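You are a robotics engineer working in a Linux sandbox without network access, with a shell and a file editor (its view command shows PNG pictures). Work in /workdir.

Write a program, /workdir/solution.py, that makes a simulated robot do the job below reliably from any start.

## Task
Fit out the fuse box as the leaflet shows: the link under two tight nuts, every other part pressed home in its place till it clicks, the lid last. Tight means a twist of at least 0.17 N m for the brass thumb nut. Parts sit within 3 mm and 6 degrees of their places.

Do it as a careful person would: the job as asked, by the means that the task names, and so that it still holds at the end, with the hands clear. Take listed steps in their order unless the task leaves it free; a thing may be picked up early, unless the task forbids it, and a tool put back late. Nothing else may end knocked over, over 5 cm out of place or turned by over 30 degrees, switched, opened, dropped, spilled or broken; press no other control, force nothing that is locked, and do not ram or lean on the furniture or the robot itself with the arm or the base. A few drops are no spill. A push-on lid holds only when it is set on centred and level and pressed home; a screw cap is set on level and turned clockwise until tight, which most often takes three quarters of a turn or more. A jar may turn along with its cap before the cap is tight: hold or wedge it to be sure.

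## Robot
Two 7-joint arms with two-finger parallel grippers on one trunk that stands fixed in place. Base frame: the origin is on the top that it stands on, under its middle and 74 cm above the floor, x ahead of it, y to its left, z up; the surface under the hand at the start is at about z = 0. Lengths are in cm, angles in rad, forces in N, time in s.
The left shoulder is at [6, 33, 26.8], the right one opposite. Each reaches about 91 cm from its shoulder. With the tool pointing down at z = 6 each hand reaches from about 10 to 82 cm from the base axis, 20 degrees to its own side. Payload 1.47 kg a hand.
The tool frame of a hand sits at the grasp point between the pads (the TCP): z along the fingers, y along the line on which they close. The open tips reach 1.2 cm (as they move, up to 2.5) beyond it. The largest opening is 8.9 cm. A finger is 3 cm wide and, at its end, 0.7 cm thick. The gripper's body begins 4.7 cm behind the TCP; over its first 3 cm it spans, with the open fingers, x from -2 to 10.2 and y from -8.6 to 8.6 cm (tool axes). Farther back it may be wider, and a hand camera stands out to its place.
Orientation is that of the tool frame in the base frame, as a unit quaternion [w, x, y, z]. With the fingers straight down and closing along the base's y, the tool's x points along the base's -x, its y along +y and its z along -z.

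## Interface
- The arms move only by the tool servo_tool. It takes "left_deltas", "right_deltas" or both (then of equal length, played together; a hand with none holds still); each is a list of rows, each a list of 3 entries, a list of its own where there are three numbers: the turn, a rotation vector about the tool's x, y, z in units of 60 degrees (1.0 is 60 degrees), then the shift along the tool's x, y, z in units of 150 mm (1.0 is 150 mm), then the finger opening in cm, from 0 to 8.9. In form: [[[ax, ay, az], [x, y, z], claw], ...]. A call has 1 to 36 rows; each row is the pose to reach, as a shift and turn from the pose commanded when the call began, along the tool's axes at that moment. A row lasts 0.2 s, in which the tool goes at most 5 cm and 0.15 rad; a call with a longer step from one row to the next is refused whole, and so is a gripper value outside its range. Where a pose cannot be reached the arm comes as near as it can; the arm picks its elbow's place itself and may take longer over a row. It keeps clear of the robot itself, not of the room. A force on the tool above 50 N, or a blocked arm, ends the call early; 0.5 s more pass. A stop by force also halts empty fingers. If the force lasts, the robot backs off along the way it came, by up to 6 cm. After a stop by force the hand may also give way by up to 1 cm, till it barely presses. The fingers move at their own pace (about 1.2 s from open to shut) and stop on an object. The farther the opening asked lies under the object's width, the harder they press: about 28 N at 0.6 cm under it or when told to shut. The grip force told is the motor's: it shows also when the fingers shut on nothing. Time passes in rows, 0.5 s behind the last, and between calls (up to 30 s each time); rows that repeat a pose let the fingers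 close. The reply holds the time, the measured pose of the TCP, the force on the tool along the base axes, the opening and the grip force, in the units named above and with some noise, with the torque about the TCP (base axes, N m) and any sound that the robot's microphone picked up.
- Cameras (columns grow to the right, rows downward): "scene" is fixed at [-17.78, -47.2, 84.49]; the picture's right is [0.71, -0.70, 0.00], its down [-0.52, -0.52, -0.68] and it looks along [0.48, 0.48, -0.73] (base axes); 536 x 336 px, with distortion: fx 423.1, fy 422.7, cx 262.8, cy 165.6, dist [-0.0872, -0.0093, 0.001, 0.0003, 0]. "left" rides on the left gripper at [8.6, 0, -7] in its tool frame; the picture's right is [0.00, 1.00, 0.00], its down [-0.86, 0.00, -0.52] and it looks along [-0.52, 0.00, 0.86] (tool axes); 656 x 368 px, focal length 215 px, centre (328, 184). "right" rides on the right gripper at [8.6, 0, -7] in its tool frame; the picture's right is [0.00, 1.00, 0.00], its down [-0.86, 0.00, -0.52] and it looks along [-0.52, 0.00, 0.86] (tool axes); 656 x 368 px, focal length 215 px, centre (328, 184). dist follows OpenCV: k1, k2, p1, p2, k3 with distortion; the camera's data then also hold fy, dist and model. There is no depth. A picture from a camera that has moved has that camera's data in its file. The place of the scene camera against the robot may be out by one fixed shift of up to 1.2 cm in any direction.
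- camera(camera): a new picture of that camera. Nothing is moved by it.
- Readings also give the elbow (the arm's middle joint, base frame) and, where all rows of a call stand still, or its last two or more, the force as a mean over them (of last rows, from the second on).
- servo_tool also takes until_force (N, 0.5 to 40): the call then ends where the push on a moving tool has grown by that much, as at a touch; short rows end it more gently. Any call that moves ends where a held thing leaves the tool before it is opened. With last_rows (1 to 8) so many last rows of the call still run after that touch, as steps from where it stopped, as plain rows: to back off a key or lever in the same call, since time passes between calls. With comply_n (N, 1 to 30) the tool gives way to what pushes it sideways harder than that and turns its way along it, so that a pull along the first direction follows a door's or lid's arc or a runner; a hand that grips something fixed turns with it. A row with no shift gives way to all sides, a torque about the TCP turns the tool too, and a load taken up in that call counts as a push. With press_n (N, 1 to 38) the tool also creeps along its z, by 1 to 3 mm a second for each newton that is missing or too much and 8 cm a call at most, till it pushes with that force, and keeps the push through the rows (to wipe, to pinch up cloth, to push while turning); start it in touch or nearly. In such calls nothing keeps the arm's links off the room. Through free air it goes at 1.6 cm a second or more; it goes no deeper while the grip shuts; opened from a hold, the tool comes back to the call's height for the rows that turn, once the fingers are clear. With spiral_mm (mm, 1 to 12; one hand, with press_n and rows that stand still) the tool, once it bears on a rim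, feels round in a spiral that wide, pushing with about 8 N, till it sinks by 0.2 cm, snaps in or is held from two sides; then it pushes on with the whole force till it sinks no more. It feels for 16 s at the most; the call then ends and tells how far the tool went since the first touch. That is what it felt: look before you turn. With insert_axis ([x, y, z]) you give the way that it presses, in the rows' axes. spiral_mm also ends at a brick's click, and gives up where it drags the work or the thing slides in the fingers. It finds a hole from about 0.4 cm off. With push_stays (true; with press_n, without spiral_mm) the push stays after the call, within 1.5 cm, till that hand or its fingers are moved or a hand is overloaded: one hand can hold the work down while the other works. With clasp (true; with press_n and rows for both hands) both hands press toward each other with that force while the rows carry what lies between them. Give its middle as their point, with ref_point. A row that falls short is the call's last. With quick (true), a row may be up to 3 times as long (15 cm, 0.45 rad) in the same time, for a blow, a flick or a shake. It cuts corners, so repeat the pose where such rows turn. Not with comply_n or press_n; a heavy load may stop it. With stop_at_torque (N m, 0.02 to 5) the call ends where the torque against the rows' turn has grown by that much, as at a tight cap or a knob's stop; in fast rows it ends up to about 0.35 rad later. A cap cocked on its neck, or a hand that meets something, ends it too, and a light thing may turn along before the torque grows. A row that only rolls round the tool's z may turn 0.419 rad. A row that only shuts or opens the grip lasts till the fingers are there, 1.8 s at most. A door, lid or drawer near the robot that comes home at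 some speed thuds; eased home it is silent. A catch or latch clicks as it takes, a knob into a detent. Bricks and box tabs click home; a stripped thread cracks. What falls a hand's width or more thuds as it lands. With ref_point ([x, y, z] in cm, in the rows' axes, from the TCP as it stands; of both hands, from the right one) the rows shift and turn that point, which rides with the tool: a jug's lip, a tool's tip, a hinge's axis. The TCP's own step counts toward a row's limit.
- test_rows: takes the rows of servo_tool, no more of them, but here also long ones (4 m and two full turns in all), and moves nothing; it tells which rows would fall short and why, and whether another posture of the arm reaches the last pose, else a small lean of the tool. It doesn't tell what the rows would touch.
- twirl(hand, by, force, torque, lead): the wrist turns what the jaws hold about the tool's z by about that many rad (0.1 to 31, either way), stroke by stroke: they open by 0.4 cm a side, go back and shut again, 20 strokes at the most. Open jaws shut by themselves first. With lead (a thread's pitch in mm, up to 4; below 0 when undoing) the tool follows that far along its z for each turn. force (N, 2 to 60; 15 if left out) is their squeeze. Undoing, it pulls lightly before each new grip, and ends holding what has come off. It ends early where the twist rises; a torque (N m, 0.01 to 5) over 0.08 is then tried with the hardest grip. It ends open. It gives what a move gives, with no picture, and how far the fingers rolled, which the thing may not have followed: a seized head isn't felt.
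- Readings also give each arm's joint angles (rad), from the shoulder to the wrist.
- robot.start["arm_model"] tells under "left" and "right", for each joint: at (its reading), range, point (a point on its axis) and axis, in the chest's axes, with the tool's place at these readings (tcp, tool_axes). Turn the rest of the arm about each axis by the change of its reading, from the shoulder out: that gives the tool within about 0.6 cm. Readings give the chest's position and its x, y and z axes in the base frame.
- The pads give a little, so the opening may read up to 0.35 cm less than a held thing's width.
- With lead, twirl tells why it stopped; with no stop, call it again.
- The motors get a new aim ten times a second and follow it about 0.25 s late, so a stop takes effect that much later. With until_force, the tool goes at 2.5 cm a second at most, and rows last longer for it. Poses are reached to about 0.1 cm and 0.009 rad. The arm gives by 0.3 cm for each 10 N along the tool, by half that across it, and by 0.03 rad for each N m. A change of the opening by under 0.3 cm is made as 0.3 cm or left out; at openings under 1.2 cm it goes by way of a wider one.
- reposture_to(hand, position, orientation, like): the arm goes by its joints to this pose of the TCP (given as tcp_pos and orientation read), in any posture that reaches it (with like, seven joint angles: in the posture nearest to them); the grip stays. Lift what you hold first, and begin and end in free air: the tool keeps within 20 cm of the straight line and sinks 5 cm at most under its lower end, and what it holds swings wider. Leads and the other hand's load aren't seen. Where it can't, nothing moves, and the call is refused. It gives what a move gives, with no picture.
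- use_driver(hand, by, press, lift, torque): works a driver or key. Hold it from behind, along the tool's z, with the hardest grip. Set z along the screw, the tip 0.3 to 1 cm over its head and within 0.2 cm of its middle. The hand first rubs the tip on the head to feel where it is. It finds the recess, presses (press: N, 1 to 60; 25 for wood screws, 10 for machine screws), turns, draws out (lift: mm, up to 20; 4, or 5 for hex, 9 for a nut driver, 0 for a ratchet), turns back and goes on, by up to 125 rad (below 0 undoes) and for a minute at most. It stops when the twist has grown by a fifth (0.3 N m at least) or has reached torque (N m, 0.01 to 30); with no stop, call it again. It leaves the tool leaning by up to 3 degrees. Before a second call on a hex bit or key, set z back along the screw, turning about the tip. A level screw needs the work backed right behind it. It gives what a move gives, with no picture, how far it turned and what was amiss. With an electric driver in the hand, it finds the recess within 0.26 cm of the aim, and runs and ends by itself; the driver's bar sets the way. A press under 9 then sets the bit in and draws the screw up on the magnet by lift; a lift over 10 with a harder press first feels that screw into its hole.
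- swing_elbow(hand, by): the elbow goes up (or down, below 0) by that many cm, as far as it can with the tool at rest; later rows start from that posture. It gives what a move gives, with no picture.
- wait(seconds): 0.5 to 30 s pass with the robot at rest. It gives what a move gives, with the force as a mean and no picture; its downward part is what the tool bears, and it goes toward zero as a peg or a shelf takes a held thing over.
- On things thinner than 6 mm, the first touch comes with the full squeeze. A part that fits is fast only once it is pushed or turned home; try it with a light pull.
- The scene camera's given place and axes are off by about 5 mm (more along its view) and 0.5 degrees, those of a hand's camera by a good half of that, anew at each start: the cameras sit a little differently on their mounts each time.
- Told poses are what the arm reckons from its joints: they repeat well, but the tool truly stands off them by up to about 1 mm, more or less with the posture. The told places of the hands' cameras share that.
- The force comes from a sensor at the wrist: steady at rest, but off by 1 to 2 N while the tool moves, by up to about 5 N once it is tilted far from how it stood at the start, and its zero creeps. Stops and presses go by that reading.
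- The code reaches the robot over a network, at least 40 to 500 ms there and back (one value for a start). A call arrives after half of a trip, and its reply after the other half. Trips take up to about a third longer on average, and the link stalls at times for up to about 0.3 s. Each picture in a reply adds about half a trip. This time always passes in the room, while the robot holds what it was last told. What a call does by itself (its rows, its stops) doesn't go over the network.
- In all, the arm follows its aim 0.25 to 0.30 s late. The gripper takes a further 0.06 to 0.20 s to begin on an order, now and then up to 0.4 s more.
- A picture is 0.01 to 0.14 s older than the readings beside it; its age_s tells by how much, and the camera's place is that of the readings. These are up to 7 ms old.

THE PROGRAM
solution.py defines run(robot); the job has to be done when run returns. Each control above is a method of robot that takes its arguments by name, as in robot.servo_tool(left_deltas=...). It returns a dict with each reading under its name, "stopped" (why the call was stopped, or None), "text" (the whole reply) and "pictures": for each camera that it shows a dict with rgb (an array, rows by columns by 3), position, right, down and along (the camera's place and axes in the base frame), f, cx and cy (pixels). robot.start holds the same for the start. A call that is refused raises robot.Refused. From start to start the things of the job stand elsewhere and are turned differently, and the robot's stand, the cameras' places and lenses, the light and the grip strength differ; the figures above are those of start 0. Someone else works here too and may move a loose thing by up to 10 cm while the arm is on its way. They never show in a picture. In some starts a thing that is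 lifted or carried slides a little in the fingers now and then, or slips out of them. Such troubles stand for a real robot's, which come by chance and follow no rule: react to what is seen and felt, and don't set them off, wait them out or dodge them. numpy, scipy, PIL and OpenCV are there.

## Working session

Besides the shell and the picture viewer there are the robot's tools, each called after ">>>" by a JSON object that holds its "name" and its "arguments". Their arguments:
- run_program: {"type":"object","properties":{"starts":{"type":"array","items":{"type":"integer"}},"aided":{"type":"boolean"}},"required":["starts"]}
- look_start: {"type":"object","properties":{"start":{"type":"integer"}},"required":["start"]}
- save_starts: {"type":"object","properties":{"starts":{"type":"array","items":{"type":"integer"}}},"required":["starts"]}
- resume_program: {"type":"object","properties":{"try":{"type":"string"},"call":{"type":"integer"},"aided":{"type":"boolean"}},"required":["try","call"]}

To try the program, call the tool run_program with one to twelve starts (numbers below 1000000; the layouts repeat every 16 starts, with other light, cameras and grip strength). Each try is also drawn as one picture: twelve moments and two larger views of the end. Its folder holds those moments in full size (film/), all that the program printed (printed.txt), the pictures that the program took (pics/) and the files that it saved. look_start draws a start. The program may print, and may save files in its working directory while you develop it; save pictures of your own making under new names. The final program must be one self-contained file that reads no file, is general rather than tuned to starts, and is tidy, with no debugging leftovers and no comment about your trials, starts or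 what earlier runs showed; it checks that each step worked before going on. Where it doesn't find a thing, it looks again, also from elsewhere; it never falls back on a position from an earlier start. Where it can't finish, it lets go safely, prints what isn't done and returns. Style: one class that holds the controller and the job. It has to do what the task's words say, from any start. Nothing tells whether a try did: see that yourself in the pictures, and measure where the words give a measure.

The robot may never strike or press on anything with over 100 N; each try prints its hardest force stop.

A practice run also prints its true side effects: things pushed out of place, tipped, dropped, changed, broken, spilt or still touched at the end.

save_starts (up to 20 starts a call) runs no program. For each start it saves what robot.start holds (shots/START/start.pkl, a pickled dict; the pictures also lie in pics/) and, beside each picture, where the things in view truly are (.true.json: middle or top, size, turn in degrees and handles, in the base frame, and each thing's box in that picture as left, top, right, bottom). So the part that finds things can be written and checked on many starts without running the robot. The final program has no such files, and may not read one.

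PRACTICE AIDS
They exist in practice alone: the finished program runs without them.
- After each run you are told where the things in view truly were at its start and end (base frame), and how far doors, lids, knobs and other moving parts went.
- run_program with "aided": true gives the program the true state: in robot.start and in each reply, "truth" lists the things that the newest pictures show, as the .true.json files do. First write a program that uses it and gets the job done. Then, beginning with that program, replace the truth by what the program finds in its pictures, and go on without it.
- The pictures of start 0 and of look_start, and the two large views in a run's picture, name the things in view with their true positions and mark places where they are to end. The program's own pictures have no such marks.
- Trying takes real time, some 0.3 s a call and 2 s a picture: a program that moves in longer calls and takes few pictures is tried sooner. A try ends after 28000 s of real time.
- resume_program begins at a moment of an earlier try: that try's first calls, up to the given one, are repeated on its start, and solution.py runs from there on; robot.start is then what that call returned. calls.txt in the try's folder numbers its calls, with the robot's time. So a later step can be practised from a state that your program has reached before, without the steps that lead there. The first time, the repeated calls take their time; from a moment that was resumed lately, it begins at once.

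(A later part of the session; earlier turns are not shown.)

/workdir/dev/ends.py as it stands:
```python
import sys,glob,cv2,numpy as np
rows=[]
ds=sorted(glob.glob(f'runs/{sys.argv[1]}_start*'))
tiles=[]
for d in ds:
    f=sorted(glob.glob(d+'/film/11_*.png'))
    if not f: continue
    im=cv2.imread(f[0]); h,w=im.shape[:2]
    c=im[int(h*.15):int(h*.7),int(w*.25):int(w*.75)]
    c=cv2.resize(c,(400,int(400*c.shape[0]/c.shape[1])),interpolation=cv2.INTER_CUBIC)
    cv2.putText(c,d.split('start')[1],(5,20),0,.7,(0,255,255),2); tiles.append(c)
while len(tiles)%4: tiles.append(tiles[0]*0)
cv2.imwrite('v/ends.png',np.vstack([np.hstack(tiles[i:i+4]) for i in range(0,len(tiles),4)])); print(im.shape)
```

View /workdir/v/ends.png

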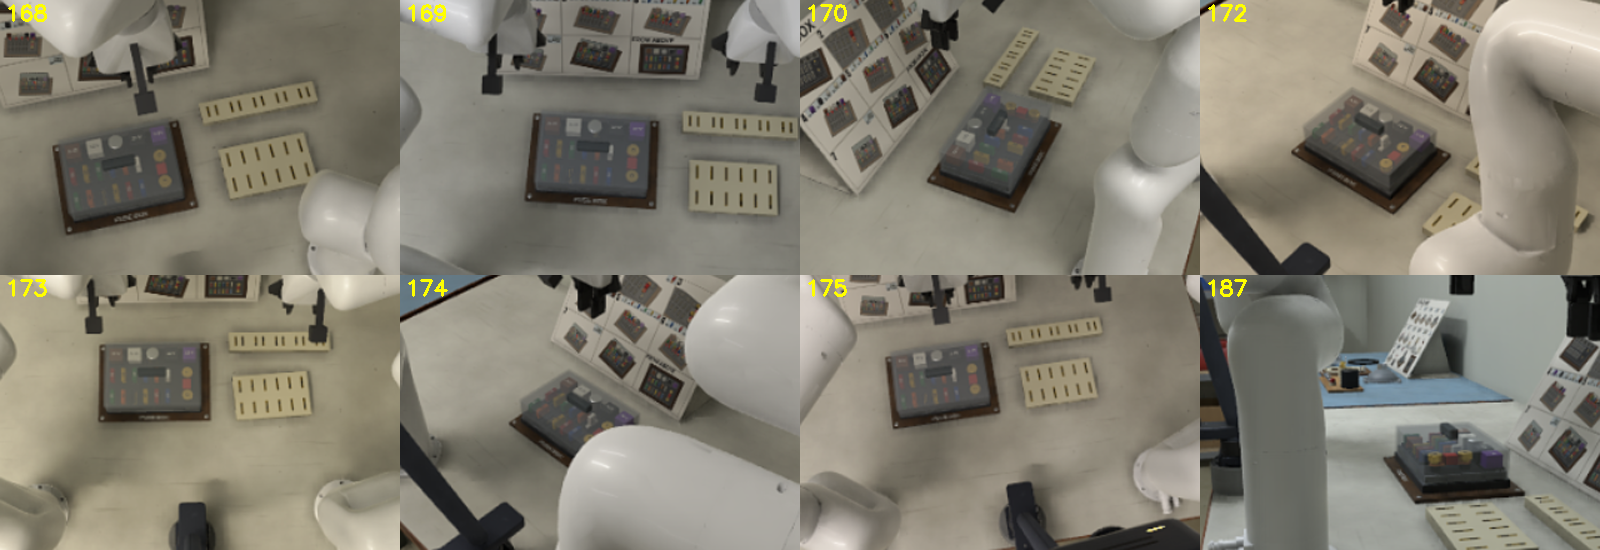

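>>> {"name": "run_program", "arguments": {"starts": [176,193,178,179,180,181,182,183]}}

```text
start 176: the program ran to its end; ended at 2554 s after 1131 calls; force stops 0; side effects: none; picture: runs/063_start176/film.png
truly, at the start (base frame, cm): copper link middle [18.3, 30.5, 0.8], turned -32.0 degrees; brass thumb nut middle [29.8, 21.4, 0.8], turned -161.0 degrees; brass thumb nut middle [26.3, 45.8, 0.8], turned -143.0 degrees; brown relay middle [36.9, -38.3, 1.4], turned -52.0 degrees; white relay middle [49.0, -8.0, 1.4], turned -95.0 degrees; round flasher middle [18.2, -20.5, 1.4], turned -172.0 degrees; black relay middle [53.7, -25.0, 1.4], turned -124.0 degrees; purple relay middle [51.0, 4.8, 1.4], turned -80.0 degrees; red fuse middle [37.5, -31.3, 0.5], turned 98.0 degrees; yellow fuse middle [15.6, -12.3, 0.5], turned -18.0 degrees; green fuse middle [20.5, -5.8, 0.5], turned -5.0 degrees; blue fuse middle [49.7, -15.7, 0.5], turned 91.0 degrees; orange fuse middle [17.8, 6.5, 0.5], turned -134.0 degrees; green fuse middle [44.9, 1.6, 1.0], turned 0.0 degrees; orange fuse middle [19.8, -42.1, 0.5], turned 125.0 degrees; yellow fuse middle [13.6, -3.4, 0.5], turned -142.0 degrees
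truly, at the end (base frame, cm): copper link middle [33.0, -4.3, 5.4], turned -90.0 degrees; brass thumb nut middle [35.4, -4.4, 5.6], turned -179.0 degrees; brass thumb nut middle [30.4, -4.4, 5.6], turned -21.0 degrees; brown relay middle [39.7, 11.0, 4.4], turned 90.0 degrees; white relay middle [39.7, 7.0, 4.4], turned 90.0 degrees; round flasher middle [39.7, 3.0, 4.5], turned -90.0 degrees; black relay middle [39.7, -1.0, 4.4], turned 90.0 degrees; purple relay middle [39.8, -5.0, 4.4], turned -90.0 degrees; red fuse middle [30.5, 2.2, 4.1], turned 90.0 degrees; yellow fuse middle [35.3, 9.4, 4.1], turned 90.0 degrees; green fuse middle [35.3, 7.0, 4.1], turned -90.0 degrees; blue fuse middle [35.3, 4.6, 4.1], turned -90.0 degrees; orange fuse middle [35.3, 2.2, 4.1], turned 90.0 degrees; green fuse middle [30.5, 11.8, 4.1], turned 90.0 degrees; orange fuse middle [30.5, 9.4, 4.1], turned 90.0 degrees; yellow fuse middle [30.5, 4.6, 4.1], turned -90.0 degrees
Setback: the link isn't between the pads of the left hand.
The nut has stopped a stroke at a twist of 0.22 N m.
The nut has stopped a stroke at a twist of 0.22 N m.
All is fitted.

start 193: the program ran to its end; ended at 2974 s after 1274 calls; force stops 0; side effects: none; picture: runs/063_start193/film.png
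truly, at the start (base frame, cm): copper link middle [3.9, 19.7, 0.8], turned -163.0 degrees; brass thumb nut middle [19.7, 41.0, 0.8], turned 87.0 degrees; brass thumb nut middle [20.0, 30.6, 0.8], turned -83.0 degrees; brown relay middle [32.5, -5.5, 2.0], turned -90.0 degrees; white relay middle [24.0, 21.8, 1.6], turned 70.0 degrees; round flasher middle [4.8, -17.6, 1.4], turned 14.0 degrees; black relay middle [37.8, 8.8, 1.4], turned -41.0 degrees; purple relay middle [30.3, -36.7, 1.4], turned -45.0 degrees; red fuse middle [2.6, -9.0, 0.5], turned 88.0 degrees; yellow fuse middle [6.4, -23.4, 0.5], turned 78.0 degrees; green fuse middle [28.4, -10.5, 0.5], turned -34.0 degrees; blue fuse middle [48.2, -34.1, 0.5], turned -98.0 degrees; orange fuse middle [13.9, -0.4, 0.5], turned 118.0 degrees; green fuse middle [19.1, -32.5, 0.5], turned 136.0 degrees; orange fuse middle [42.7, -24.5, 0.5], turned -71.0 degrees; yellow fuse middle [11.4, -9.4, 0.5], turned 131.0 degrees
truly, at the end (base frame, cm): copper link middle [22.9, 0.5, 5.4], turned -90.0 degrees; brass thumb nut middle [20.4, 0.6, 5.6], turned 44.0 degrees; brass thumb nut middle [25.4, 0.6, 5.6], turned 52.0 degrees; brown relay middle [29.8, 16.0, 4.4], turned 90.0 degrees; white relay middle [29.8, 12.0, 4.4], turned -90.0 degrees; round flasher middle [29.7, 8.0, 4.5], turned -87.0 degrees; black relay middle [29.8, 4.0, 4.4], turned -90.0 degrees; purple relay middle [29.8, 0.0, 4.4], turned 90.0 degrees; red fuse middle [20.5, 7.2, 4.1], turned 90.0 degrees; yellow fuse middle [20.5, 9.6, 4.1], turned -90.0 degrees; green fuse middle [25.3, 12.0, 4.1], turned 90.0 degrees; blue fuse middle [25.3, 9.6, 4.1], turned 90.0 degrees; orange fuse middle [20.5, 14.4, 4.1], turned 90.0 degrees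; green fuse middle [20.5, 16.8, 4.1], turned 90.0 degrees; orange fuse middle [25.3, 7.2, 4.1], turned 90.0 degrees; yellow fuse middle [25.3, 14.4, 4.1], turned 90.0 degrees
The nut has stopped a stroke at a twist of 0.22 N m.
The nut has stopped a stroke at a twist of 0.22 N m.
Setback: the right hand falls short of its place.
Setback: the yellow fuse has left the right hand.
Setback: there is no clear way for the right arm.
All is fitted.

start 178: the program ran to its end; ended at 2466 s after 1128 calls; force stops 0; side effects: none; picture: runs/063_start178/film.png
truly, at the start (base frame, cm): copper link middle [41.3, 33.7, 0.8], turned -180.0 degrees; brass thumb nut middle [29.8, 28.8, 0.8], turned 61.0 degrees; brass thumb nut middle [24.8, 56.4, 0.8], turned -26.0 degrees; brown relay middle [41.3, 0.9, 2.2], turned 103.0 degrees; white relay middle [40.1, 25.3, 2.2], turned 88.0 degrees; round flasher middle [36.9, -34.4, 1.4], turned -93.0 degrees; black relay middle [50.2, 0.1, 1.4], turned -65.0 degrees; purple relay middle [20.3, -8.9, 1.4], turned -140.0 degrees; red fuse middle [17.0, -20.7, 0.5], turned 34.0 degrees; yellow fuse middle [50.3, -7.9, 0.5], turned 89.0 degrees; green fuse middle [35.7, -25.5, 0.5], turned -140.0 degrees; blue fuse middle [13.4, 2.6, 0.5], turned -84.0 degrees; orange fuse middle [47.9, -36.4, 0.5], turned -92.0 degrees; green fuse middle [48.6, 14.5, 0.5], turned -23.0 degrees; orange fuse middle [21.2, 4.5, 0.5], turned -56.0 degrees; yellow fuse middle [50.0, -13.4, 0.5], turned 74.0 degrees
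truly, at the end (base frame, cm): copper link middle [32.8, 5.7, 5.4], turned -90.0 degrees; brass thumb nut middle [30.4, 5.6, 5.6], turned 79.0 degrees; brass thumb nut middle [35.4, 5.6, 5.6], turned 54.0 degrees; brown relay middle [39.8, 21.0, 4.4], turned -90.0 degrees; white relay middle [39.8, 17.0, 4.4], turned -90.0 degrees; round flasher middle [39.7, 13.0, 4.5], turned 90.0 degrees; black relay middle [39.8, 9.0, 4.4], turned -90.0 degrees; purple relay middle [39.8, 5.0, 4.4], turned 90.0 degrees; red fuse middle [30.5, 12.2, 4.1], turned -90.0 degrees; yellow fuse middle [30.5, 14.6, 4.1], turned -90.0 degrees; green fuse middle [35.3, 17.0, 4.1], turned -90.0 degrees; blue fuse middle [30.5, 9.8, 4.1], turned -90.0 degrees; orange fuse middle [35.3, 12.2, 4.1], turned -90.0 degrees; green fuse middle [30.5, 21.8, 4.1], turned -90.0 degrees; orange fuse middle [30.5, 19.4, 4.1], turned 90.0 degrees; yellow fuse middle [35.3, 19.4, 4.1], turned -90.0 degrees
The nut has stopped a stroke at a twist of 0.22 N m.
The nut has stopped a stroke at a twist of 0.22 N m.
Setback: the purple relay has left the right hand.
Setback: the puller has left the right hand.
All is fitted.

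start 179: the program ran to its end; ended at 2496 s after 1135 calls; force stops 0; side effects: none; picture: runs/063_start179/film.png
truly, at the start (base frame, cm): copper link middle [14.5, 21.2, 0.8], turned -102.0 degrees; brass thumb nut middle [32.6, 33.0, 0.8], turned 77.0 degrees; brass thumb nut middle [14.2, 29.7, 0.8], turned -92.0 degrees; brown relay middle [33.6, -1.7, 1.4], turned 65.0 degrees; white relay middle [48.5, 15.7, 1.4], turned -51.0 degrees; round flasher middle [53.3, -24.3, 1.4], turned -72.0 degrees; black relay middle [22.8, -13.9, 1.4], turned 65.0 degrees; purple relay middle [57.3, -14.4, 1.4], turned -102.0 degrees; red fuse middle [38.8, -17.7, 0.5], turned -20.0 degrees; yellow fuse middle [29.2, -29.4, 0.5], turned -60.0 degrees; green fuse middle [8.5, -10.8, 0.5], turned 94.0 degrees; blue fuse middle [18.6, 3.8, 0.5], turned 114.0 degrees; orange fuse middle [38.2, -27.9, 0.5], turned -82.0 degrees; green fuse middle [25.3, 6.7, 1.0], turned 180.0 degrees; orange fuse middle [10.9, 4.8, 0.5], turned -7.0 degrees; yellow fuse middle [21.6, 25.5, 0.5], turned -76.0 degrees
truly, at the end (base frame, cm): copper link middle [32.9, 5.7, 5.4], turned -90.0 degrees; brass thumb nut middle [35.4, 5.6, 5.6], turned -60.0 degrees; brass thumb nut middle [30.4, 5.6, 5.6], turned -65.0 degrees; brown relay middle [39.8, 21.0, 4.4], turned -90.0 degrees; white relay middle [39.8, 17.0, 4.4], turned -90.0 degrees; round flasher middle [39.7, 13.0, 4.5], turned 90.0 degrees; black relay middle [39.8, 9.0, 4.4], turned 90.0 degrees; purple relay middle [39.8, 5.0, 4.4], turned 90.0 degrees; red fuse middle [30.5, 12.2, 4.1], turned 90.0 degrees; yellow fuse middle [35.3, 19.4, 4.1], turned 90.0 degrees; green fuse middle [30.4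, 21.8, 4.1], turned -90.0 degrees; blue fuse middle [35.2, 14.6, 4.1], turned -90.0 degrees; orange fuse middle [35.3, 12.2, 4.1], turned -90.0 degrees; green fuse middle [35.3, 17.0, 4.1], turned -90.0 degrees; orange fuse middle [30.5, 19.4, 4.1], turned 90.0 degrees; yellow fuse middle [30.5, 14.6, 4.1], turned -90.0 degrees
Setback: the link isn't between the pads of the right hand.
The nut has stopped a stroke at a twist of 0.22 N m.
The nut has stopped a stroke at a twist of 0.22 N m.
Setback: the right hand falls short of its place.
The nut has stopped a stroke at a twist of 0.22 N m.
All is fitted.

start 180: the program ran to its end; ended at 2315 s after 1143 calls; force stops 0; side effects: none; picture: runs/063_start180/film.png
truly, at the start (base frame, cm): copper link middle [14.1, -0.7, 0.8], turned -172.0 degrees; brass thumb nut middle [45.7, -1.8, 0.8], turned -125.0 degrees; brass thumb nut middle [17.8, -17.7, 0.8], turned 28.0 degrees; brown relay middle [7.1, -47.8, 1.4], turned -2.0 degrees; white relay middle [38.9, -61.1, 1.4], turned 53.0 degrees; round flasher middle [58.8, -59.2, 1.4], turned -64.0 degrees; black relay middle [39.1, -41.4, 1.4], turned 167.0 degrees; purple relay middle [48.4, -13.7, 1.4], turned 21.0 degrees; red fuse middle [20.4, -58.2, 0.5], turned -171.0 degrees; yellow fuse middle [33.0, -64.9, 0.5], turned 122.0 degrees; green fuse middle [31.3, -54.0, 0.5], turned -35.0 degrees; blue fuse middle [35.6, -29.0, 1.3], turned -174.0 degrees; orange fuse middle [26.9, -31.2, 0.5], turned 177.0 degrees; green fuse middle [47.2, -24.7, 0.5], turned 114.0 degrees; orange fuse middle [16.1, -37.5, 0.5], turned -142.0 degrees; yellow fuse middle [51.8, -41.7, 0.5], turned -95.0 degrees
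truly, at the end (base frame, cm): copper link middle [32.9, -24.5, 5.4], turned 90.0 degrees; brass thumb nut middle [35.4, -24.4, 5.6], turned -43.0 degrees; brass thumb nut middle [30.4, -24.4, 5.6], turned -1.0 degrees; brown relay middle [39.8, -9.0, 4.4], turned 90.0 degrees; white relay middle [39.8, -13.0, 4.4], turned 90.0 degrees; round flasher middle [39.7, -17.0, 4.5], turned 91.0 degrees; black relay middle [39.8, -21.0, 4.4], turned 90.0 degrees; purple relay middle [39.8, -25.0, 4.4], turned 90.0 degrees; red fuse middle [35.3, -8.2, 4.1], turned -90.0 degrees; yellow fuse middle [30.5, -15.4, 4.1], turned -90.0 degrees; green fuse middle [30.5, -8.2, 4.1], turned 90.0 degrees; blue fuse middle [30.4, -20.2, 4.1], turned 90.0 degrees; orange fuse middle [35.3, -17.8, 4.1], turned 90.0 degrees; green fuse middle [35.3, -13.0, 4.1], turned 90.0 degrees; orange fuse middle [30.5, -10.6, 4.1], turned 90.0 degrees; yellow fuse middle [35.3, -10.6, 4.1], turned -90.0 degrees
The nut has stopped a stroke at a twist of 0.22 N m.
The nut has stopped a stroke at a twist of 0.22 N m.
Setback: the green fuse has left the left hand.
All is fitted.

start 181: the program ran to its end; ended at 2495 s after 1123 calls; force stops 0; side effects: none; picture: runs/063_start181/film.png
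truly, at the start (base frame, cm): copper link middle [32.6, 27.4, 0.8], turned 87.0 degrees; brass thumb nut middle [21.4, 19.0, 0.8], turned 99.0 degrees; brass thumb nut middle [39.0, 20.1, 0.8], turned -133.0 degrees; brown relay middle [19.8, -16.6, 1.4], turned 121.0 degrees; white relay middle [35.8, -39.4, 1.4], turned 94.0 degrees; round flasher middle [41.9, -42.3, 1.4], turned -19.0 degrees; black relay middle [42.5, -12.3, 1.4], turned -98.0 degrees; purple relay middle [48.2, -9.9, 1.4], turned 145.0 degrees; red fuse middle [23.2, -40.1, 0.5], turned -157.0 degrees; yellow fuse middle [34.0, 15.7, 1.2], turned 90.0 degrees; green fuse middle [18.4, 9.4, 0.5], turned 74.0 degrees; blue fuse middle [57.1, -31.7, 0.5], turned -120.0 degrees; orange fuse middle [23.3, 8.6, 0.5], turned 94.0 degrees; green fuse middle [28.8, -13.4, 0.5], turned 39.0 degrees; orange fuse middle [21.0, -33.1, 0.5], turned -56.0 degrees; yellow fuse middle [24.8, 1.3, 0.8], turned 180.0 degrees
truly, at the end (base frame, cm): copper link middle [33.0, -4.4, 5.4], turned -90.0 degrees; brass thumb nut middle [30.4, -4.4, 5.6], turned 162.0 degrees; brass thumb nut middle [35.4, -4.4, 5.6], turned 59.0 degrees; brown relay middle [39.8, 11.0, 4.4], turned -90.0 degrees; white relay middle [39.7, 7.0, 4.4], turned 90.0 degrees; round flasher middle [39.7, 3.0, 4.5], turned 90.0 degrees; black relay middle [39.7, -1.0, 4.4], turned -90.0 degrees; purple relay middle [39.8, -5.0, 4.4], turned 90.0 degrees; red fuse middle [30.5, 2.2, 4.1], turned -90.0 degrees; yellow fuse middle [30.5, 4.6, 4.1], turned -90.0 degrees; green fuse middle [35.3, 7.0, 4.1], turned -90.0 degrees; blue fuse middle [30.5, -0.2, 4.1], turned -90.0 degrees; orange fuse middle [35.3, 2.2, 4.1], turned 90.0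 degrees; green fuse middle [30.5, 11.8, 4.1], turned -90.0 degrees; orange fuse middle [30.5, 9.4, 4.1], turned -90.0 degrees; yellow fuse middle [35.3, 9.4, 4.1], turned 90.0 degrees
Setback: the nut isn't where it was seen.
The nut has stopped a stroke at a twist of 0.22 N m.
The nut has stopped a stroke at a twist of 0.22 N m.
All is fitted.

start 182: the program ran to its end; ended at 2494 s after 1142 calls; force stops 0; side effects: none; picture: runs/063_start182/film.png
truly, at the start (base frame, cm): copper link middle [10.1, -3.7, 0.8], turned 25.0 degrees; brass thumb nut middle [31.6, -8.9, 0.8], turned 60.0 degrees; brass thumb nut middle [22.5, -3.8, 0.8], turned 157.0 degrees; brown relay middle [44.6, -32.9, 2.0], turned 0.0 degrees; white relay middle [20.6, -31.3, 1.4], turned 2.0 degrees; round flasher middle [16.1, -49.9, 1.4], turned -95.0 degrees; black relay middle [39.6, -50.1, 1.4], turned 77.0 degrees; purple relay middle [47.9, -23.1, 1.4], turned -180.0 degrees; red fuse middle [30.0, -40.5, 0.9], turned -90.0 degrees; yellow fuse middle [25.8, -16.4, 1.3], turned 180.0 degrees; green fuse middle [15.1, -43.1, 0.5], turned -80.0 degrees; blue fuse middle [20.2, -19.2, 0.5], turned 17.0 degrees; orange fuse middle [35.1, -39.4, 1.3], turned -90.0 degrees; green fuse middle [15.0, -28.2, 0.5], turned 51.0 degrees; orange fuse middle [52.0, -53.5, 0.5], turned 124.0 degrees; yellow fuse middle [40.0, -71.6, 0.5], turned -10.0 degrees
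truly, at the end (base frame, cm): copper link middle [32.9, -34.3, 5.4], turned 90.0 degrees; brass thumb nut middle [35.4, -34.4, 5.6], turned 109.0 degrees; brass thumb nut middle [30.4, -34.4, 5.6], turned -77.0 degrees; brown relay middle [39.8, -19.0, 4.4], turned 90.0 degrees; white relay middle [39.7, -23.1, 4.4], turned -90.0 degrees; round flasher middle [39.7, -27.0, 4.5], turned 91.0 degrees; black relay middle [39.7, -31.0, 4.4], turned -90.0 degrees; purple relay middle [39.7, -35.0, 4.4], turned 90.0 degrees; red fuse middle [35.3, -18.2, 4.1], turned -90.0 degrees; yellow fuse middle [30.5, -25.4, 4.1], turned -90.0 degrees; green fuse middle [35.3, -23.0, 4.1], turned -90.0 degrees; blue fuse middle [30.4, -30.2, 4.1], turned 90.0 degrees; orange fuse middle [30.5, -20.6, 4.1], turned -90.0 degrees; green fuse middle [30.5, -18.2, 4.1], turned -90.0 degrees; orange fuse middle [35.3, -27.8, 4.1], turned -90.0 degrees; yellow fuse middle [35.3, -20.6, 4.1], turned -90.0 degrees
Setback: the link isn't where it was seen.
The nut has stopped a stroke at a twist of 0.22 N m.
The nut has stopped a stroke at a twist of 0.22 N m.
All is fitted.

start 183: the program ran to its end; ended at 2487 s after 1187 calls; force stops 0; side effects: none; picture: runs/063_start183/film.png
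truly, at the start (base frame, cm): copper link middle [23.8, 11.5, 0.8], turned 169.0 degrees; brass thumb nut middle [14.1, 56.4, 0.8], turned -7.0 degrees; brass thumb nut middle [8.2, 47.3, 0.8], turned -143.0 degrees; white relay middle [48.8, 20.8, 1.4], turned 133.0 degrees; round flasher middle [54.0, -2.3, 1.4], turned 8.0 degrees; black relay middle [29.0, 9.3, 1.8], turned -92.0 degrees; purple relay middle [40.2, -12.5, 1.4], turned 93.0 degrees; red fuse middle [27.2, -18.0, 0.5], turned 169.0 degrees; green fuse middle [63.9, -11.8, 0.5], turned -52.0 degrees; blue fuse middle [35.7, 10.3, 1.3], turned -76.0 degrees; orange fuse middle [39.8, -21.3, 0.5], turned 40.0 degrees; green fuse middle [17.8, 1.8, 0.5], turned -81.0 degrees; orange fuse middle [14.3, 15.9, 0.5], turned -179.0 degrees; yellow fuse middle [38.3, -2.1, 0.5], turned -23.0 degrees; red fuse middle [31.2, 6.1, 0.5], turned 179.0 degrees; blue fuse middle [31.1, -24.6, 0.5], turned -39.0 degrees
truly, at the end (base frame, cm): copper link middle [32.9, 15.7, 5.4], turned -90.0 degrees; brass thumb nut middle [35.4, 15.6, 5.6], turned 165.0 degrees; brass thumb nut middle [30.4, 15.6, 5.6], turned 125.0 degrees; brown relay middle [39.7, 31.0, 4.4], turned -90.0 degrees; white relay middle [39.8, 27.0, 4.4], turned -90.0 degrees; round flasher middle [39.7, 23.0, 4.5], turned -89.0 degrees; black relay middle [39.8, 19.0, 4.4], turned 90.0 degrees; purple relay middle [39.8, 15.0, 4.4], turned 90.0 degrees; red fuse middle [35.3, 31.8, 4.1], turned -90.0 degrees; yellow fuse middle [30.5, 24.6, 4.1], turned 90.0 degrees; green fuse middle [35.3, 27.0, 4.1], turned -90.0 degrees; blue fuse middle [30.5, 19.8, 4.1], turned 90.0 degrees; orange fuse middle [35.3, 22.2, 4.1], turned -90.0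 degrees; green fuse middle [30.5, 31.8, 4.1], turned 90.0 degrees; orange fuse middle [30.5, 29.4, 4.1], turned 90.0 degrees; yellow fuse middle [35.2, 29.4, 4.1], turned -90.0 degrees
The nut has stopped a stroke at a twist of 0.22 N m.
Setback: the nut has left the right hand.
The nut has stopped a stroke at a twist of 0.22 N m.
Setback: the brown relay doesn't go into its place.
Setback: the brown relay doesn't go into its place.
All is fitted.
```

```bash
cd /workdir; ./py dev/ends.py 063; cmp solution.py dev/final_062.py && echo same
```

```text
(400, 640, 3)
same
```

View /workdir/v/ends.png

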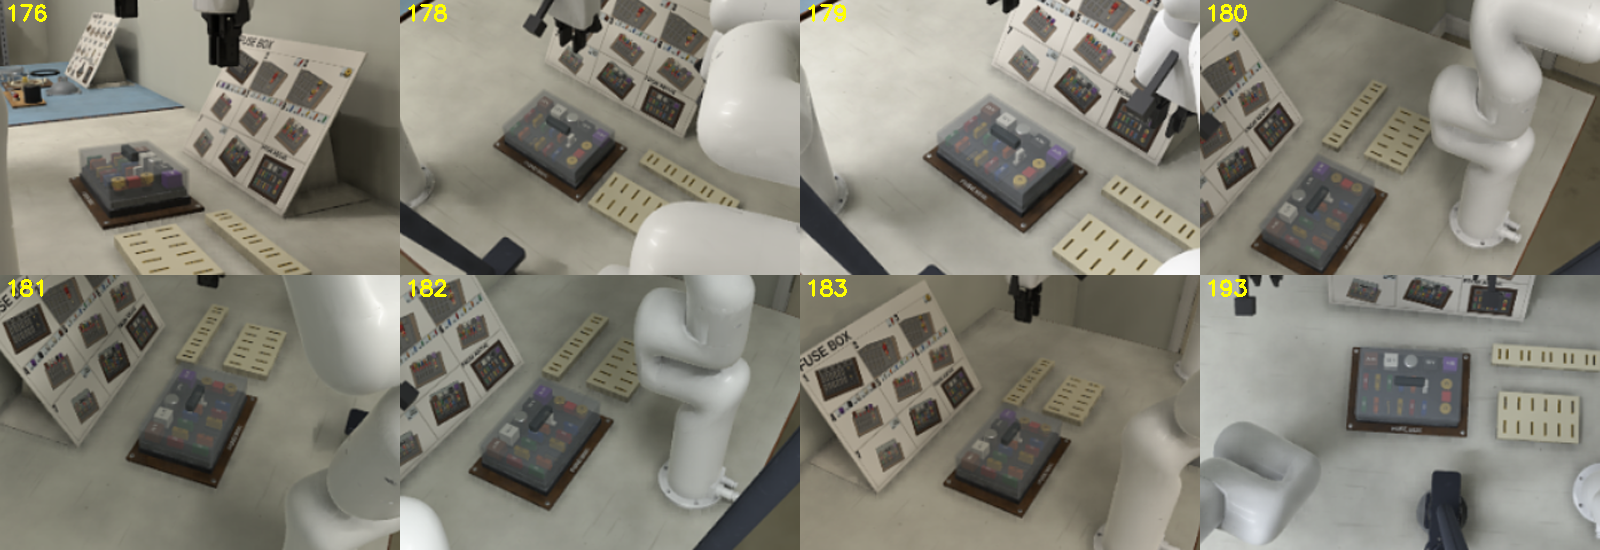

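```bash
cd /workdir && cat dev/al.py; cat dev/stress.py; cat dev/mock.py; ls runs/063_start183/pics | head -5; ls runs/063_start183/pics | wc -l
```

```text
from lib import *
import re
run=sys.argv[1]; a,b=int(sys.argv[2]),int(sys.argv[3])
num=lambda f:int(re.findall(r'(\d+)_\w+.png',f)[0])
fs=sorted([f for f in glob.glob(f'runs/{run}/pics/*.png') if num(f)>0],key=num)
calls=[l.split() for l in open(f'runs/{run}/calls.txt')]
i=0; prev=0; out=[]
for c in calls:
    n=int(c[0]); s=f"{n} {c[3][:5]} {float(c[1])-prev:.1f}"; prev=float(c[1])
    if c[3]=='camera':
        f=fs[i]; i+=1
        if a<=n<=b:
            p=load_pic(f); T=axes(p['along'],p['right'],p['position'])@inverse(CAMERA)
            s+=f" t{c[1]} [{f.split('/')[-1]} {T[:3,3].round(1)} z{T[:3,2].round(2)} x{T[:3,0].round(2)}]\n"
    if a<=n<=b: out.append(s)
print('; '.join(out))
# ./py dev/stress.py FIRST COUNT [v] : random drop spots, kinematics only
from rv import *
from mock import Mock
np.set_printoptions(precision=1,suppress=True,linewidth=200)
RUNS=['038_start80','038_start81','038_start82','038_start84','038_start89','038_start91','032_start65','032_start74','032_start75']
V=len(sys.argv)>3
def trial(seed):
    rng=np.random.default_rng(seed)
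    r=RUNS[seed%len(RUNS)]; j=state(r,int(rng.choice([100,350,600,900]))); j.mistakes=[]; j.failed_grasps=[]; j.last_seen=None; j.held=dict.fromkeys(HANDS); j.aim=dict.fromkeys(HANDS); j.bias={h:np.eye(4) for h in HANDS}
    M=j.robot; log=[]; j.note=lambda *a: (log.append(a), V and print('   ',*a))
    j.claw={h:8.9 for h in HANDS}
    steps=[s for s in j.todo if s.kind!='lid']; step=steps[0] if rng.random()<0.5 else steps[rng.integers(len(steps))]
    j.loose=[t for t in j.loose if t.kind!=step.kind]; model=SHAPES[step.kind]
    while True:
        p=np.array([rng.uniform(-2,66),rng.uniform(-55,55)+j.box[1,3]*0.5,0])
        R=rests(model); F=levelled(model,shift(*p)@turn(Z,rng.uniform(0,360))@R[rng.integers(len(R)-(0 if step.kind in STANDING else 9))]@shift(*-model.middle))
        if step.kind not in STANDING and F[2,2]<-0.7: continue
        if clearance(place(F,model.faces[:,:3]),j.obstacles()+ROBOT_SOLIDS).min()>0.02: break
    T=Thing(step.kind,F); j.loose.append(T); gone=[]
    j.picture=lambda h: SimpleNamespace()
    def review(t,views): t.reviewed=True; return t
    j.review=review; j.measure_held=lambda *a:0
    def search(kind,n):
        j.last_seen=None
        if not any(t.kind==kind for t in j.loose): T.reviewed=False; j.loose.append(T)
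    j.search=search
    plain=j.drag
    def drag(t,hand,tool,way): plain(t,hand,tool,way); t.pose=shift(*way)@t.pose; t.reviewed=False; j.loose.append(t)
    j.drag=drag
    take=j.take
    def take2(hand,thing,grip,width,use): j.grip(hand,width); j.held[hand]=Held(thing.kind,inverse(grip),width,use)
    j.take=take2
    def done(hand,step): j.hover_over(hand,step,3.0); j.let_go(hand,0.7,4)
    j.plug_in=j.lay_link=done
    def screw(hand,step): done(hand,step); j.threaded[step]=hand
    j.screw_on=screw; j.tighten=lambda *a:0
    for h in HANDS: j.try_to(j.park,h)
    t0=time.time(); j.setbacks=0; ok=False; p0=T.middle
    for _ in range(16):
        if j.try_to(j.advance,step): ok=True; break
        if j.setbacks>3: break
    n=j.setbacks
    for h in HANDS: j.try_to(j.park,h)
    acts=[a[0]+(':'+a[3] if a[0]=='grasp' else '') for a in log if a[0] in('grasp','drag')]; sb=sorted({str(a[1])[-70:] for a in log if a[0]=='SETBACK'})
    print(seed,'ok  ' if ok and all(j.is_parked(h) for h in HANDS) else 'FAIL',step.kind,p0,'box',j.box[:2,3],'up',T.pose[2,:3],' '.join(acts),j.setbacks,sb,round(time.time()-t0),flush=True)
for seed in range(int(sys.argv[1]),int(sys.argv[1])+int(sys.argv[2])): trial(seed)
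from lib import *
class Mock:
    """kinematics only"""
    class Refused(Exception): pass
    def __init__(s,n):
        s.start=pickle.load(open(f'/workdir/shots/{n}/start.pkl','rb')); s.r=dict(s.start); s.r['stopped']=None
        s.ch={h:arm_chain(s.start['arm_model'][h],np.array(s.start['chest position'])) for h in HANDS}; s.log=[]
    def T(s,h):
        w,x,y,z=s.r[h+'_orientation']; return pose(Rotation.from_quat([x,y,z,w]).as_matrix(),s.r[h+'_tcp_pos'])
    def set(s,h,T,q):
        x,y,z,w=Rotation.from_matrix(T[:3,:3]).as_quat(); s.r=dict(s.r); s.r.update({h+'_orientation':[w,x,y,z],h+'_tcp_pos':T[:3,3].tolist(),h+'_joint angles':list(q)})
    def reposture_to(s,hand,position,orientation,like):
        w,x,y,z=orientation; s.set(hand,pose(Rotation.from_quat([x,y,z,w]).as_matrix(),position),like); s.log.append('swing'); return s.r
    def servo_tool(s,**k):
        for h in HANDS:
            if h+'_deltas' in k:
                T0=s.T(h); q=np.array(s.r[h+'_joint angles']); c=s.ch[h]
                for a,b,cl in k[h+'_deltas']:
                    T=T0@nudge([*np.array(b)*15,*np.array(a)*np.radians(60)]); q,e=converge(c,T,q,0.08)
                if e>5e-3: print('MOCK short',h,e)
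                s.set(h,T,q); s.r[h+'_gripper_width']=cl
        s.log.append('glide'); return s.r
def truth(n):
    T={}
    for f in glob.glob(f'/workdir/shots/{n}/pics/*.true.json'):
        d=json.load(open(f)); d=d if isinstance(d,list) else d.get('things',d)
        for t in d: T[(t['name'],tuple(t['centre']))]=t
    return list(T.values())
Mock.swing_elbow=lambda s,hand,by: s.r
000_left.json
000_left.png
000_right.json
000_right.png
000_scene.json
312
```

```bash
cd /workdir && ./py dev/al.py 063_start183 270 420 | cut -c1-420
```

```text
270 servo 4.1; 271 servo 2.9; 272 servo 4.7; 273 servo 2.9; 274 servo 4.9; 275 servo 2.9; 276 servo 4.7; 277 servo 2.9; 278 servo 4.3; 279 servo 2.9; 280 servo 4.3; 281 servo 2.9; 282 servo 4.1; 283 servo 2.9; 284 servo 4.1; 285 servo 2.9; 286 servo 3.9; 287 servo 2.8; 288 servo 4.0; 289 servo 3.6; 290 servo 4.7; 291 servo 2.9; 292 servo 4.3; 293 servo 2.9; 294 servo 4.1; 295 servo 2.9; 296 servo 4.3; 297 servo 2.8; 
; 323 servo 1.6; 324 repos 3.6; 325 servo 1.4; 326 camer 0.1 t912.6 [368_right.png [13.   0.8  9. ] z[-0.45  0.22 -0.87] x[ 0.77 -0.39 -0.5 ]]
; 327 servo 2.0; 328 servo 2.2; 329 servo 2.1; 330 servo 1.7; 331 servo 1.7; 332 repos 1.8; 333 servo 1.1; 334 servo 1.7; 335 repos 2.6; 336 camer 0.2 t929.7 [379_left.png [23.8  9.  14.5] z[-0.25 -0.87 -0.43] x[-0.43  0.5  -0.75]]
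; 337 camer 0.2 t929.9 [380_right.png [20.7 -4.1  9.5] z[-0.25  0.86 -0.44] x[-0.43 -0.5  -0.75]]
; 338 servo 1.8; 339 servo 1.9; 340 servo 1.7; 341 servo 1.5; 342 servo 1.7; 343 repos 1.9; 344 repos 1.7; 345 servo 1.8; 346 repos 5.1; 347 servo 1.9; 348 servo 2.6; 349 servo 1.3; 350 servo 1.9; 351 servo 1.9; 352 servo 1.0; 353 servo 0.9; 354 servo 1.3; 355 servo 12.5; 356 servo 1.9; 357 servo 1.7; 358 servo 0.9; 359 servo 2.8; 360 servo 1.6; 361 servo 1.9; 362 servo 1.8; 363 servo 0.9; 364 servo 0.9; 365 servo 1.
; 383 servo 1.8; 384 repos 2.9; 385 camer 0.1 t1038.1 [430_right.png [19.9  9.9  9.5] z[-0. -0. -1.] x[-0.  1. -0.]]
; 386 repos 7.6; 387 servo 1.4; 388 camer 0.1 t1047.2 [433_right.png [24.4  3.7  8.6] z[-0.59 -0.02 -0.81] x[-0.81 -0.03  0.59]]
; 389 servo 4.7; 390 servo 3.0; 391 servo 2.1; 392 servo 1.7; 393 servo 1.7; 394 repos 4.9; 395 repos 4.0; 396 servo 1.2; 397 servo 1.1; 398 repos 1.8; 399 repos 1.7; 400 camer 0.2 t1075.3 [446_left.png [26.4 10.  15.3] z[-0.13 -0.97 -0.22] x[ 0.87  0.   -0.5 ]]
; 401 camer 0.2 t1075.5 [447_right.png [24.9 -3.3 12.8] z[-0.13  0.97 -0.22] x[-0.48 -0.26 -0.84]]
; 402 servo 1.8; 403 servo 1.9; 404 servo 1.7; 405 servo 1.5; 406 servo 1.7; 407 repos 1.8; 408 repos 1.6; 409 servo 1.5; 410 repos 1.8; 411 repos 1.8; 412 servo 1.6; 413 servo 2.7; 414 servo 2.2; 415 servo 1.9; 416 servo 2.2; 417 servo 1.9; 418 servo 1.3; 419 servo 1.3; 420 servo 2.1
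```

```bash
cd /workdir && ./mk >/dev/null; for d in runs/*/; do n=$(basename $d); s=${n##*start}; if ls $d/state_*.pkl >/dev/null 2>&1; then echo -n "$n($((s%16)),$(ls $d/state_*.pkl | wc -l)) "; fi; done; echo; ./py dev/al.py 063_start183 298 700 | tr ';' '\n' | awk '$2=="camer"||$3>6' | cut -c1-140 | head -70
```

```text
013_start0(0,1) 014_start0(0,4) 017_start0(0,1) 018_start0(0,1) 020_start0(0,2) 021_start0(0,1) 025_start0(0,17) 026_start17(1,8) 026_start18(2,3) 027_start33(1,2) 027_start34(2,3) 027_start36(4,3) 027_start41(9,3) 027_start43(11,2) 027_start44(12,3) 028_start51(3,3) 028_start53(5,21) 028_start54(6,21) 028_start55(7,21) 031_start56(8,21) 031_start58(10,8) 031_start61(13,21) 031_start62(14,6) 031_start63(15,21) 031_start67(3,21) 032_start65(1,21) 032_start66(2,5) 032_start68(4,21) 032_start73(9,21) 032_start74(10,21) 032_start75(11,21) 032_start76(12,21) 032_start78(14,21) 033_start78(14,1) 036_start78(14,1) 037_start78(14,1) 038_start80(0,21) 038_start81(1,14) 038_start82(2,8) 038_start84(4,19) 038_start89(9,21) 038_start91(11,21) 038_start92(12,21) 038_start94(14,21) 039_start89(9,2) 040_start84(4,2) 041_start89(9,2) 042_start89(9,2) 043_start103(7,21) 043_start105(9,21) 043_start98(2,21) 044_start100(4,21) 044_start101(5,21) 044_start102(6,21) 044_start104(8,21) 044_start109(13,21) 044_start111(15,21) 044_start97(1,1) 044_start99(3,21) 050_start118(6,21) 050_start119(7,21) 050_start121(9,21) 050_start122(10,21) 050_start123(11,21) 050_start124(12,21) 050_start125(13,21) 050_start126(14,21) 054_start141(13,1) 055_start141(13,1) 056_start129(1,2) 056_start145(1,2) 056_start17(1,2) 056_start97(1,2) 057_start141(13,2) 057_start17(1,2) 057_start65(1,2) 059_start147(3,21) 059_start148(4,21) 059_start149(5,21) 059_start152(8,21) 059_start154(10,21) 059_start156(12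,21) 059_start158(14,21) 059_start171(11,21) 061_start80(0,5) 061_start81(1,1) 061_start82(2,5) 061_start84(4,5) 061_start89(9,5) 061_start91(11,5) 
 322 camer 0.1 t905.9 [364_right.png [9.2 2.7 7.9] z[-0.1   0.05 -0.99] x[-0.89  0.45  0.11]]
 326 camer 0.1 t912.6 [368_right.png [13.   0.8  9. ] z[-0.45  0.22 -0.87] x[ 0.77 -0.39 -0.5 ]]
 336 camer 0.2 t929.7 [379_left.png [23.8  9.  14.5] z[-0.25 -0.87 -0.43] x[-0.43  0.5  -0.75]]
 337 camer 0.2 t929.9 [380_right.png [20.7 -4.1  9.5] z[-0.25  0.86 -0.44] x[-0.43 -0.5  -0.75]]
 355 servo 12.5
 366 servo 12.8
 382 camer 0.1 t1033.3 [427_right.png [21.   8.8  7.9] z[-0.11  0.   -0.99] x[-0.99 -0.    0.11]]
 385 camer 0.1 t1038.1 [430_right.png [19.9  9.9  9.5] z[-0. -0. -1.] x[-0.  1. -0.]]
 386 repos 7.6
 388 camer 0.1 t1047.2 [433_right.png [24.4  3.7  8.6] z[-0.59 -0.02 -0.81] x[-0.81 -0.03  0.59]]
 400 camer 0.2 t1075.3 [446_left.png [26.4 10.  15.3] z[-0.13 -0.97 -0.22] x[ 0.87  0.   -0.5 ]]
 401 camer 0.2 t1075.5 [447_right.png [24.9 -3.3 12.8] z[-0.13  0.97 -0.22] x[-0.48 -0.26 -0.84]]
 424 camer 0.2 t1114.7 [471_left.png [49.5 21.6  8. ] z[-0.08 -0.08 -0.99] x[-0.72 -0.69  0.11]]
 426 repos 6.3
 428 camer 0.2 t1124.1 [475_left.png [48.1 21.5  9.6] z[-0. -0. -1.] x[-0.69  0.72 -0.  ]]
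 440 camer 0.1 t1145.8 [488_right.png [24.6 -7.4 16.3] z[-0.36  0.7  -0.61] x[-0.35 -0.71 -0.61]]
 441 camer 0.2 t1146.0 [489_left.png [20.6  2.8  9.1] z[-0.35 -0.7  -0.62] x[-0.35  0.71 -0.61]]
 453 camer 0.1 t1169.9 [501_left.png [50.5 31.9 17.5] z[-0.42 -0.24 -0.88] x[ 0.76  0.44 -0.48]]
 454 camer 0.2 t1170.1 [502_right.png [39.6 26.9 10.5] z[-0. -0. -1.] x[-0.  1. -0.]]
 468 camer 0.1 t1192.8 [516_right.png [52.9 -2.4  7.8] z[ 0.11 -0.   -0.99] x[ 0.99 -0.02  0.11]]
 472 camer 0.1 t1198.2 [520_right.png [53.8 -3.2  9.7] z[-0. -0. -1.] x[-0.02 -1.    0.  ]]
 484 camer 0.1 t1219.4 [533_left.png [24.6  7.5 16. ] z[-0.34 -0.73 -0.59] x[ 0.9  -0.07 -0.43]]
 485 camer 0.2 t1219.6 [534_right.png [20.5 -3.2  9.2] z[-0.34  0.73 -0.59] x[-0.37 -0.69 -0.63]]
 498 camer 0.1 t1242.2 [547_right.png [32.5 18.5 12.7] z[ 0.46  0.38 -0.8 ] x[-0.61 -0.52 -0.6 ]]
 499 camer 0.2 t1242.4 [548_left.png [39.8 23.  10.7] z[ 0. -0. -1.] x[ 0.97 -0.26  0.  ]]
 519 camer 0.1 t1277.3 [569_left.png [29.2 10.4  8.3] z[-0.01 -0.11 -0.99] x[-0.04 -0.99  0.11]]
 522 camer 0.1 t1280.9 [572_left.png [27.4  6.   9.9] z[ 0.01  0.38 -0.92] x[-1.    0.04  0.  ]]
 541 camer 0.2 t1317.4 [591_right.png [17.9 -8.1  7.9] z[-0.   -0.11 -0.99] x[-0.01 -0.99  0.11]]
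 544 camer 0.1 t1321.5 [594_right.png [18.9 -9.   9.6] z[-0. -0. -1.] x[ 1. -0. -0.]]
 555 camer 0.1 t1341.7 [606_left.png [24.7  7.4 16.3] z[-0.36 -0.71 -0.61] x[-0.35  0.71 -0.61]]
 556 camer 0.2 t1341.9 [607_right.png [20.4 -2.9  8.9] z[-0.35  0.71 -0.61] x[-0.35 -0.71 -0.61]]
 570 camer 0.1 t1369.3 [621_right.png [50.3 14.1 17.2] z[-0.42  0.24 -0.88] x[ 0.76 -0.44 -0.48]]
 571 camer 0.2 t1369.5 [622_left.png [39.8 19.  10.5] z[-0. -0. -1.] x[ 0. -1.  0.]]
 585 camer 0.1 t1395.6 [636_right.png [ 40.9 -12.5   7.9] z[-0.11 -0.01 -0.99] x[-0.99 -0.06  0.11]]
 588 camer 0.1 t1399.5 [639_right.png [ 40.  -11.6  11.2] z[-0. -0. -1.] x[-0.07  1.   -0.  ]]
 600 camer 0.1 t1422.1 [652_left.png [24.8  7.3 16.3] z[-0.36 -0.7  -0.61] x[-0.35  0.71 -0.61]]
 601 camer 0.2 t1422.3 [653_right.png [21.  -4.1 10. ] z[-0.36  0.7  -0.62] x[-0.35 -0.71 -0.61]]
 615 camer 0.1 t1450.0 [667_right.png [50.3 10.1 17.2] z[-0.41  0.24 -0.88] x[ 0.76 -0.44 -0.48]]
 616 camer 0.2 t1450.2 [668_left.png [39.7 15.  10.5] z[-0. -0. -1.] x[-0. -1.  0.]]
 630 camer 0.1 t1474.5 [682_right.png [ 27.2 -17.1   7. ] z[-0.02 -0.11 -0.99] x[-0.19 -0.98  0.11]]
 632 repos 6.3
 634 camer 0.1 t1483.1 [687_right.png [ 26.1 -17.9   9.6] z[-0. -0. -1.] x[-0.98  0.19  0.  ]]
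 645 camer 0.1 t1505.1 [698_left.png [24.8  7.5 16.5] z[-0.35 -0.71 -0.61] x[ 0.87  0.   -0.5 ]]
 646 camer 0.2 t1505.3 [699_right.png [20.8 -3.5  9.7] z[-0.35  0.71 -0.61] x[-0.36 -0.71 -0.61]]
 659 camer 0.1 t1528.5 [712_right.png [29.6 25.8 12.5] z[ 0.35  0.49 -0.8 ] x[-0.46 -0.65 -0.6 ]]
 660 camer 0.2 t1528.7 [713_left.png [35.3 31.8 10.3] z[-0. -0. -1.] x[ 1. -0. -0.]]
 673 camer 0.1 t1553.4 [726_right.png [37.7 -3.1  7. ] z[ 0.04  0.1  -0.99] x[0.41 0.91 0.11]]
 676 camer 0.2 t1557.5 [729_right.png [39.  -2.6  9.5] z[ 0.  0. -1.] x[ 0.91 -0.41  0.  ]]
 688 camer 0.2 t1577.4 [742_left.png [24.8  7.5 16.5] z[-0.35 -0.71 -0.61] x[ 0.87 -0.   -0.5 ]]
 689 camer 0.2 t1577.6 [743_right.png [20.8 -3.5  9.6] z[-0.36  0.71 -0.61] x[-0.35 -0.71 -0.61]]
```

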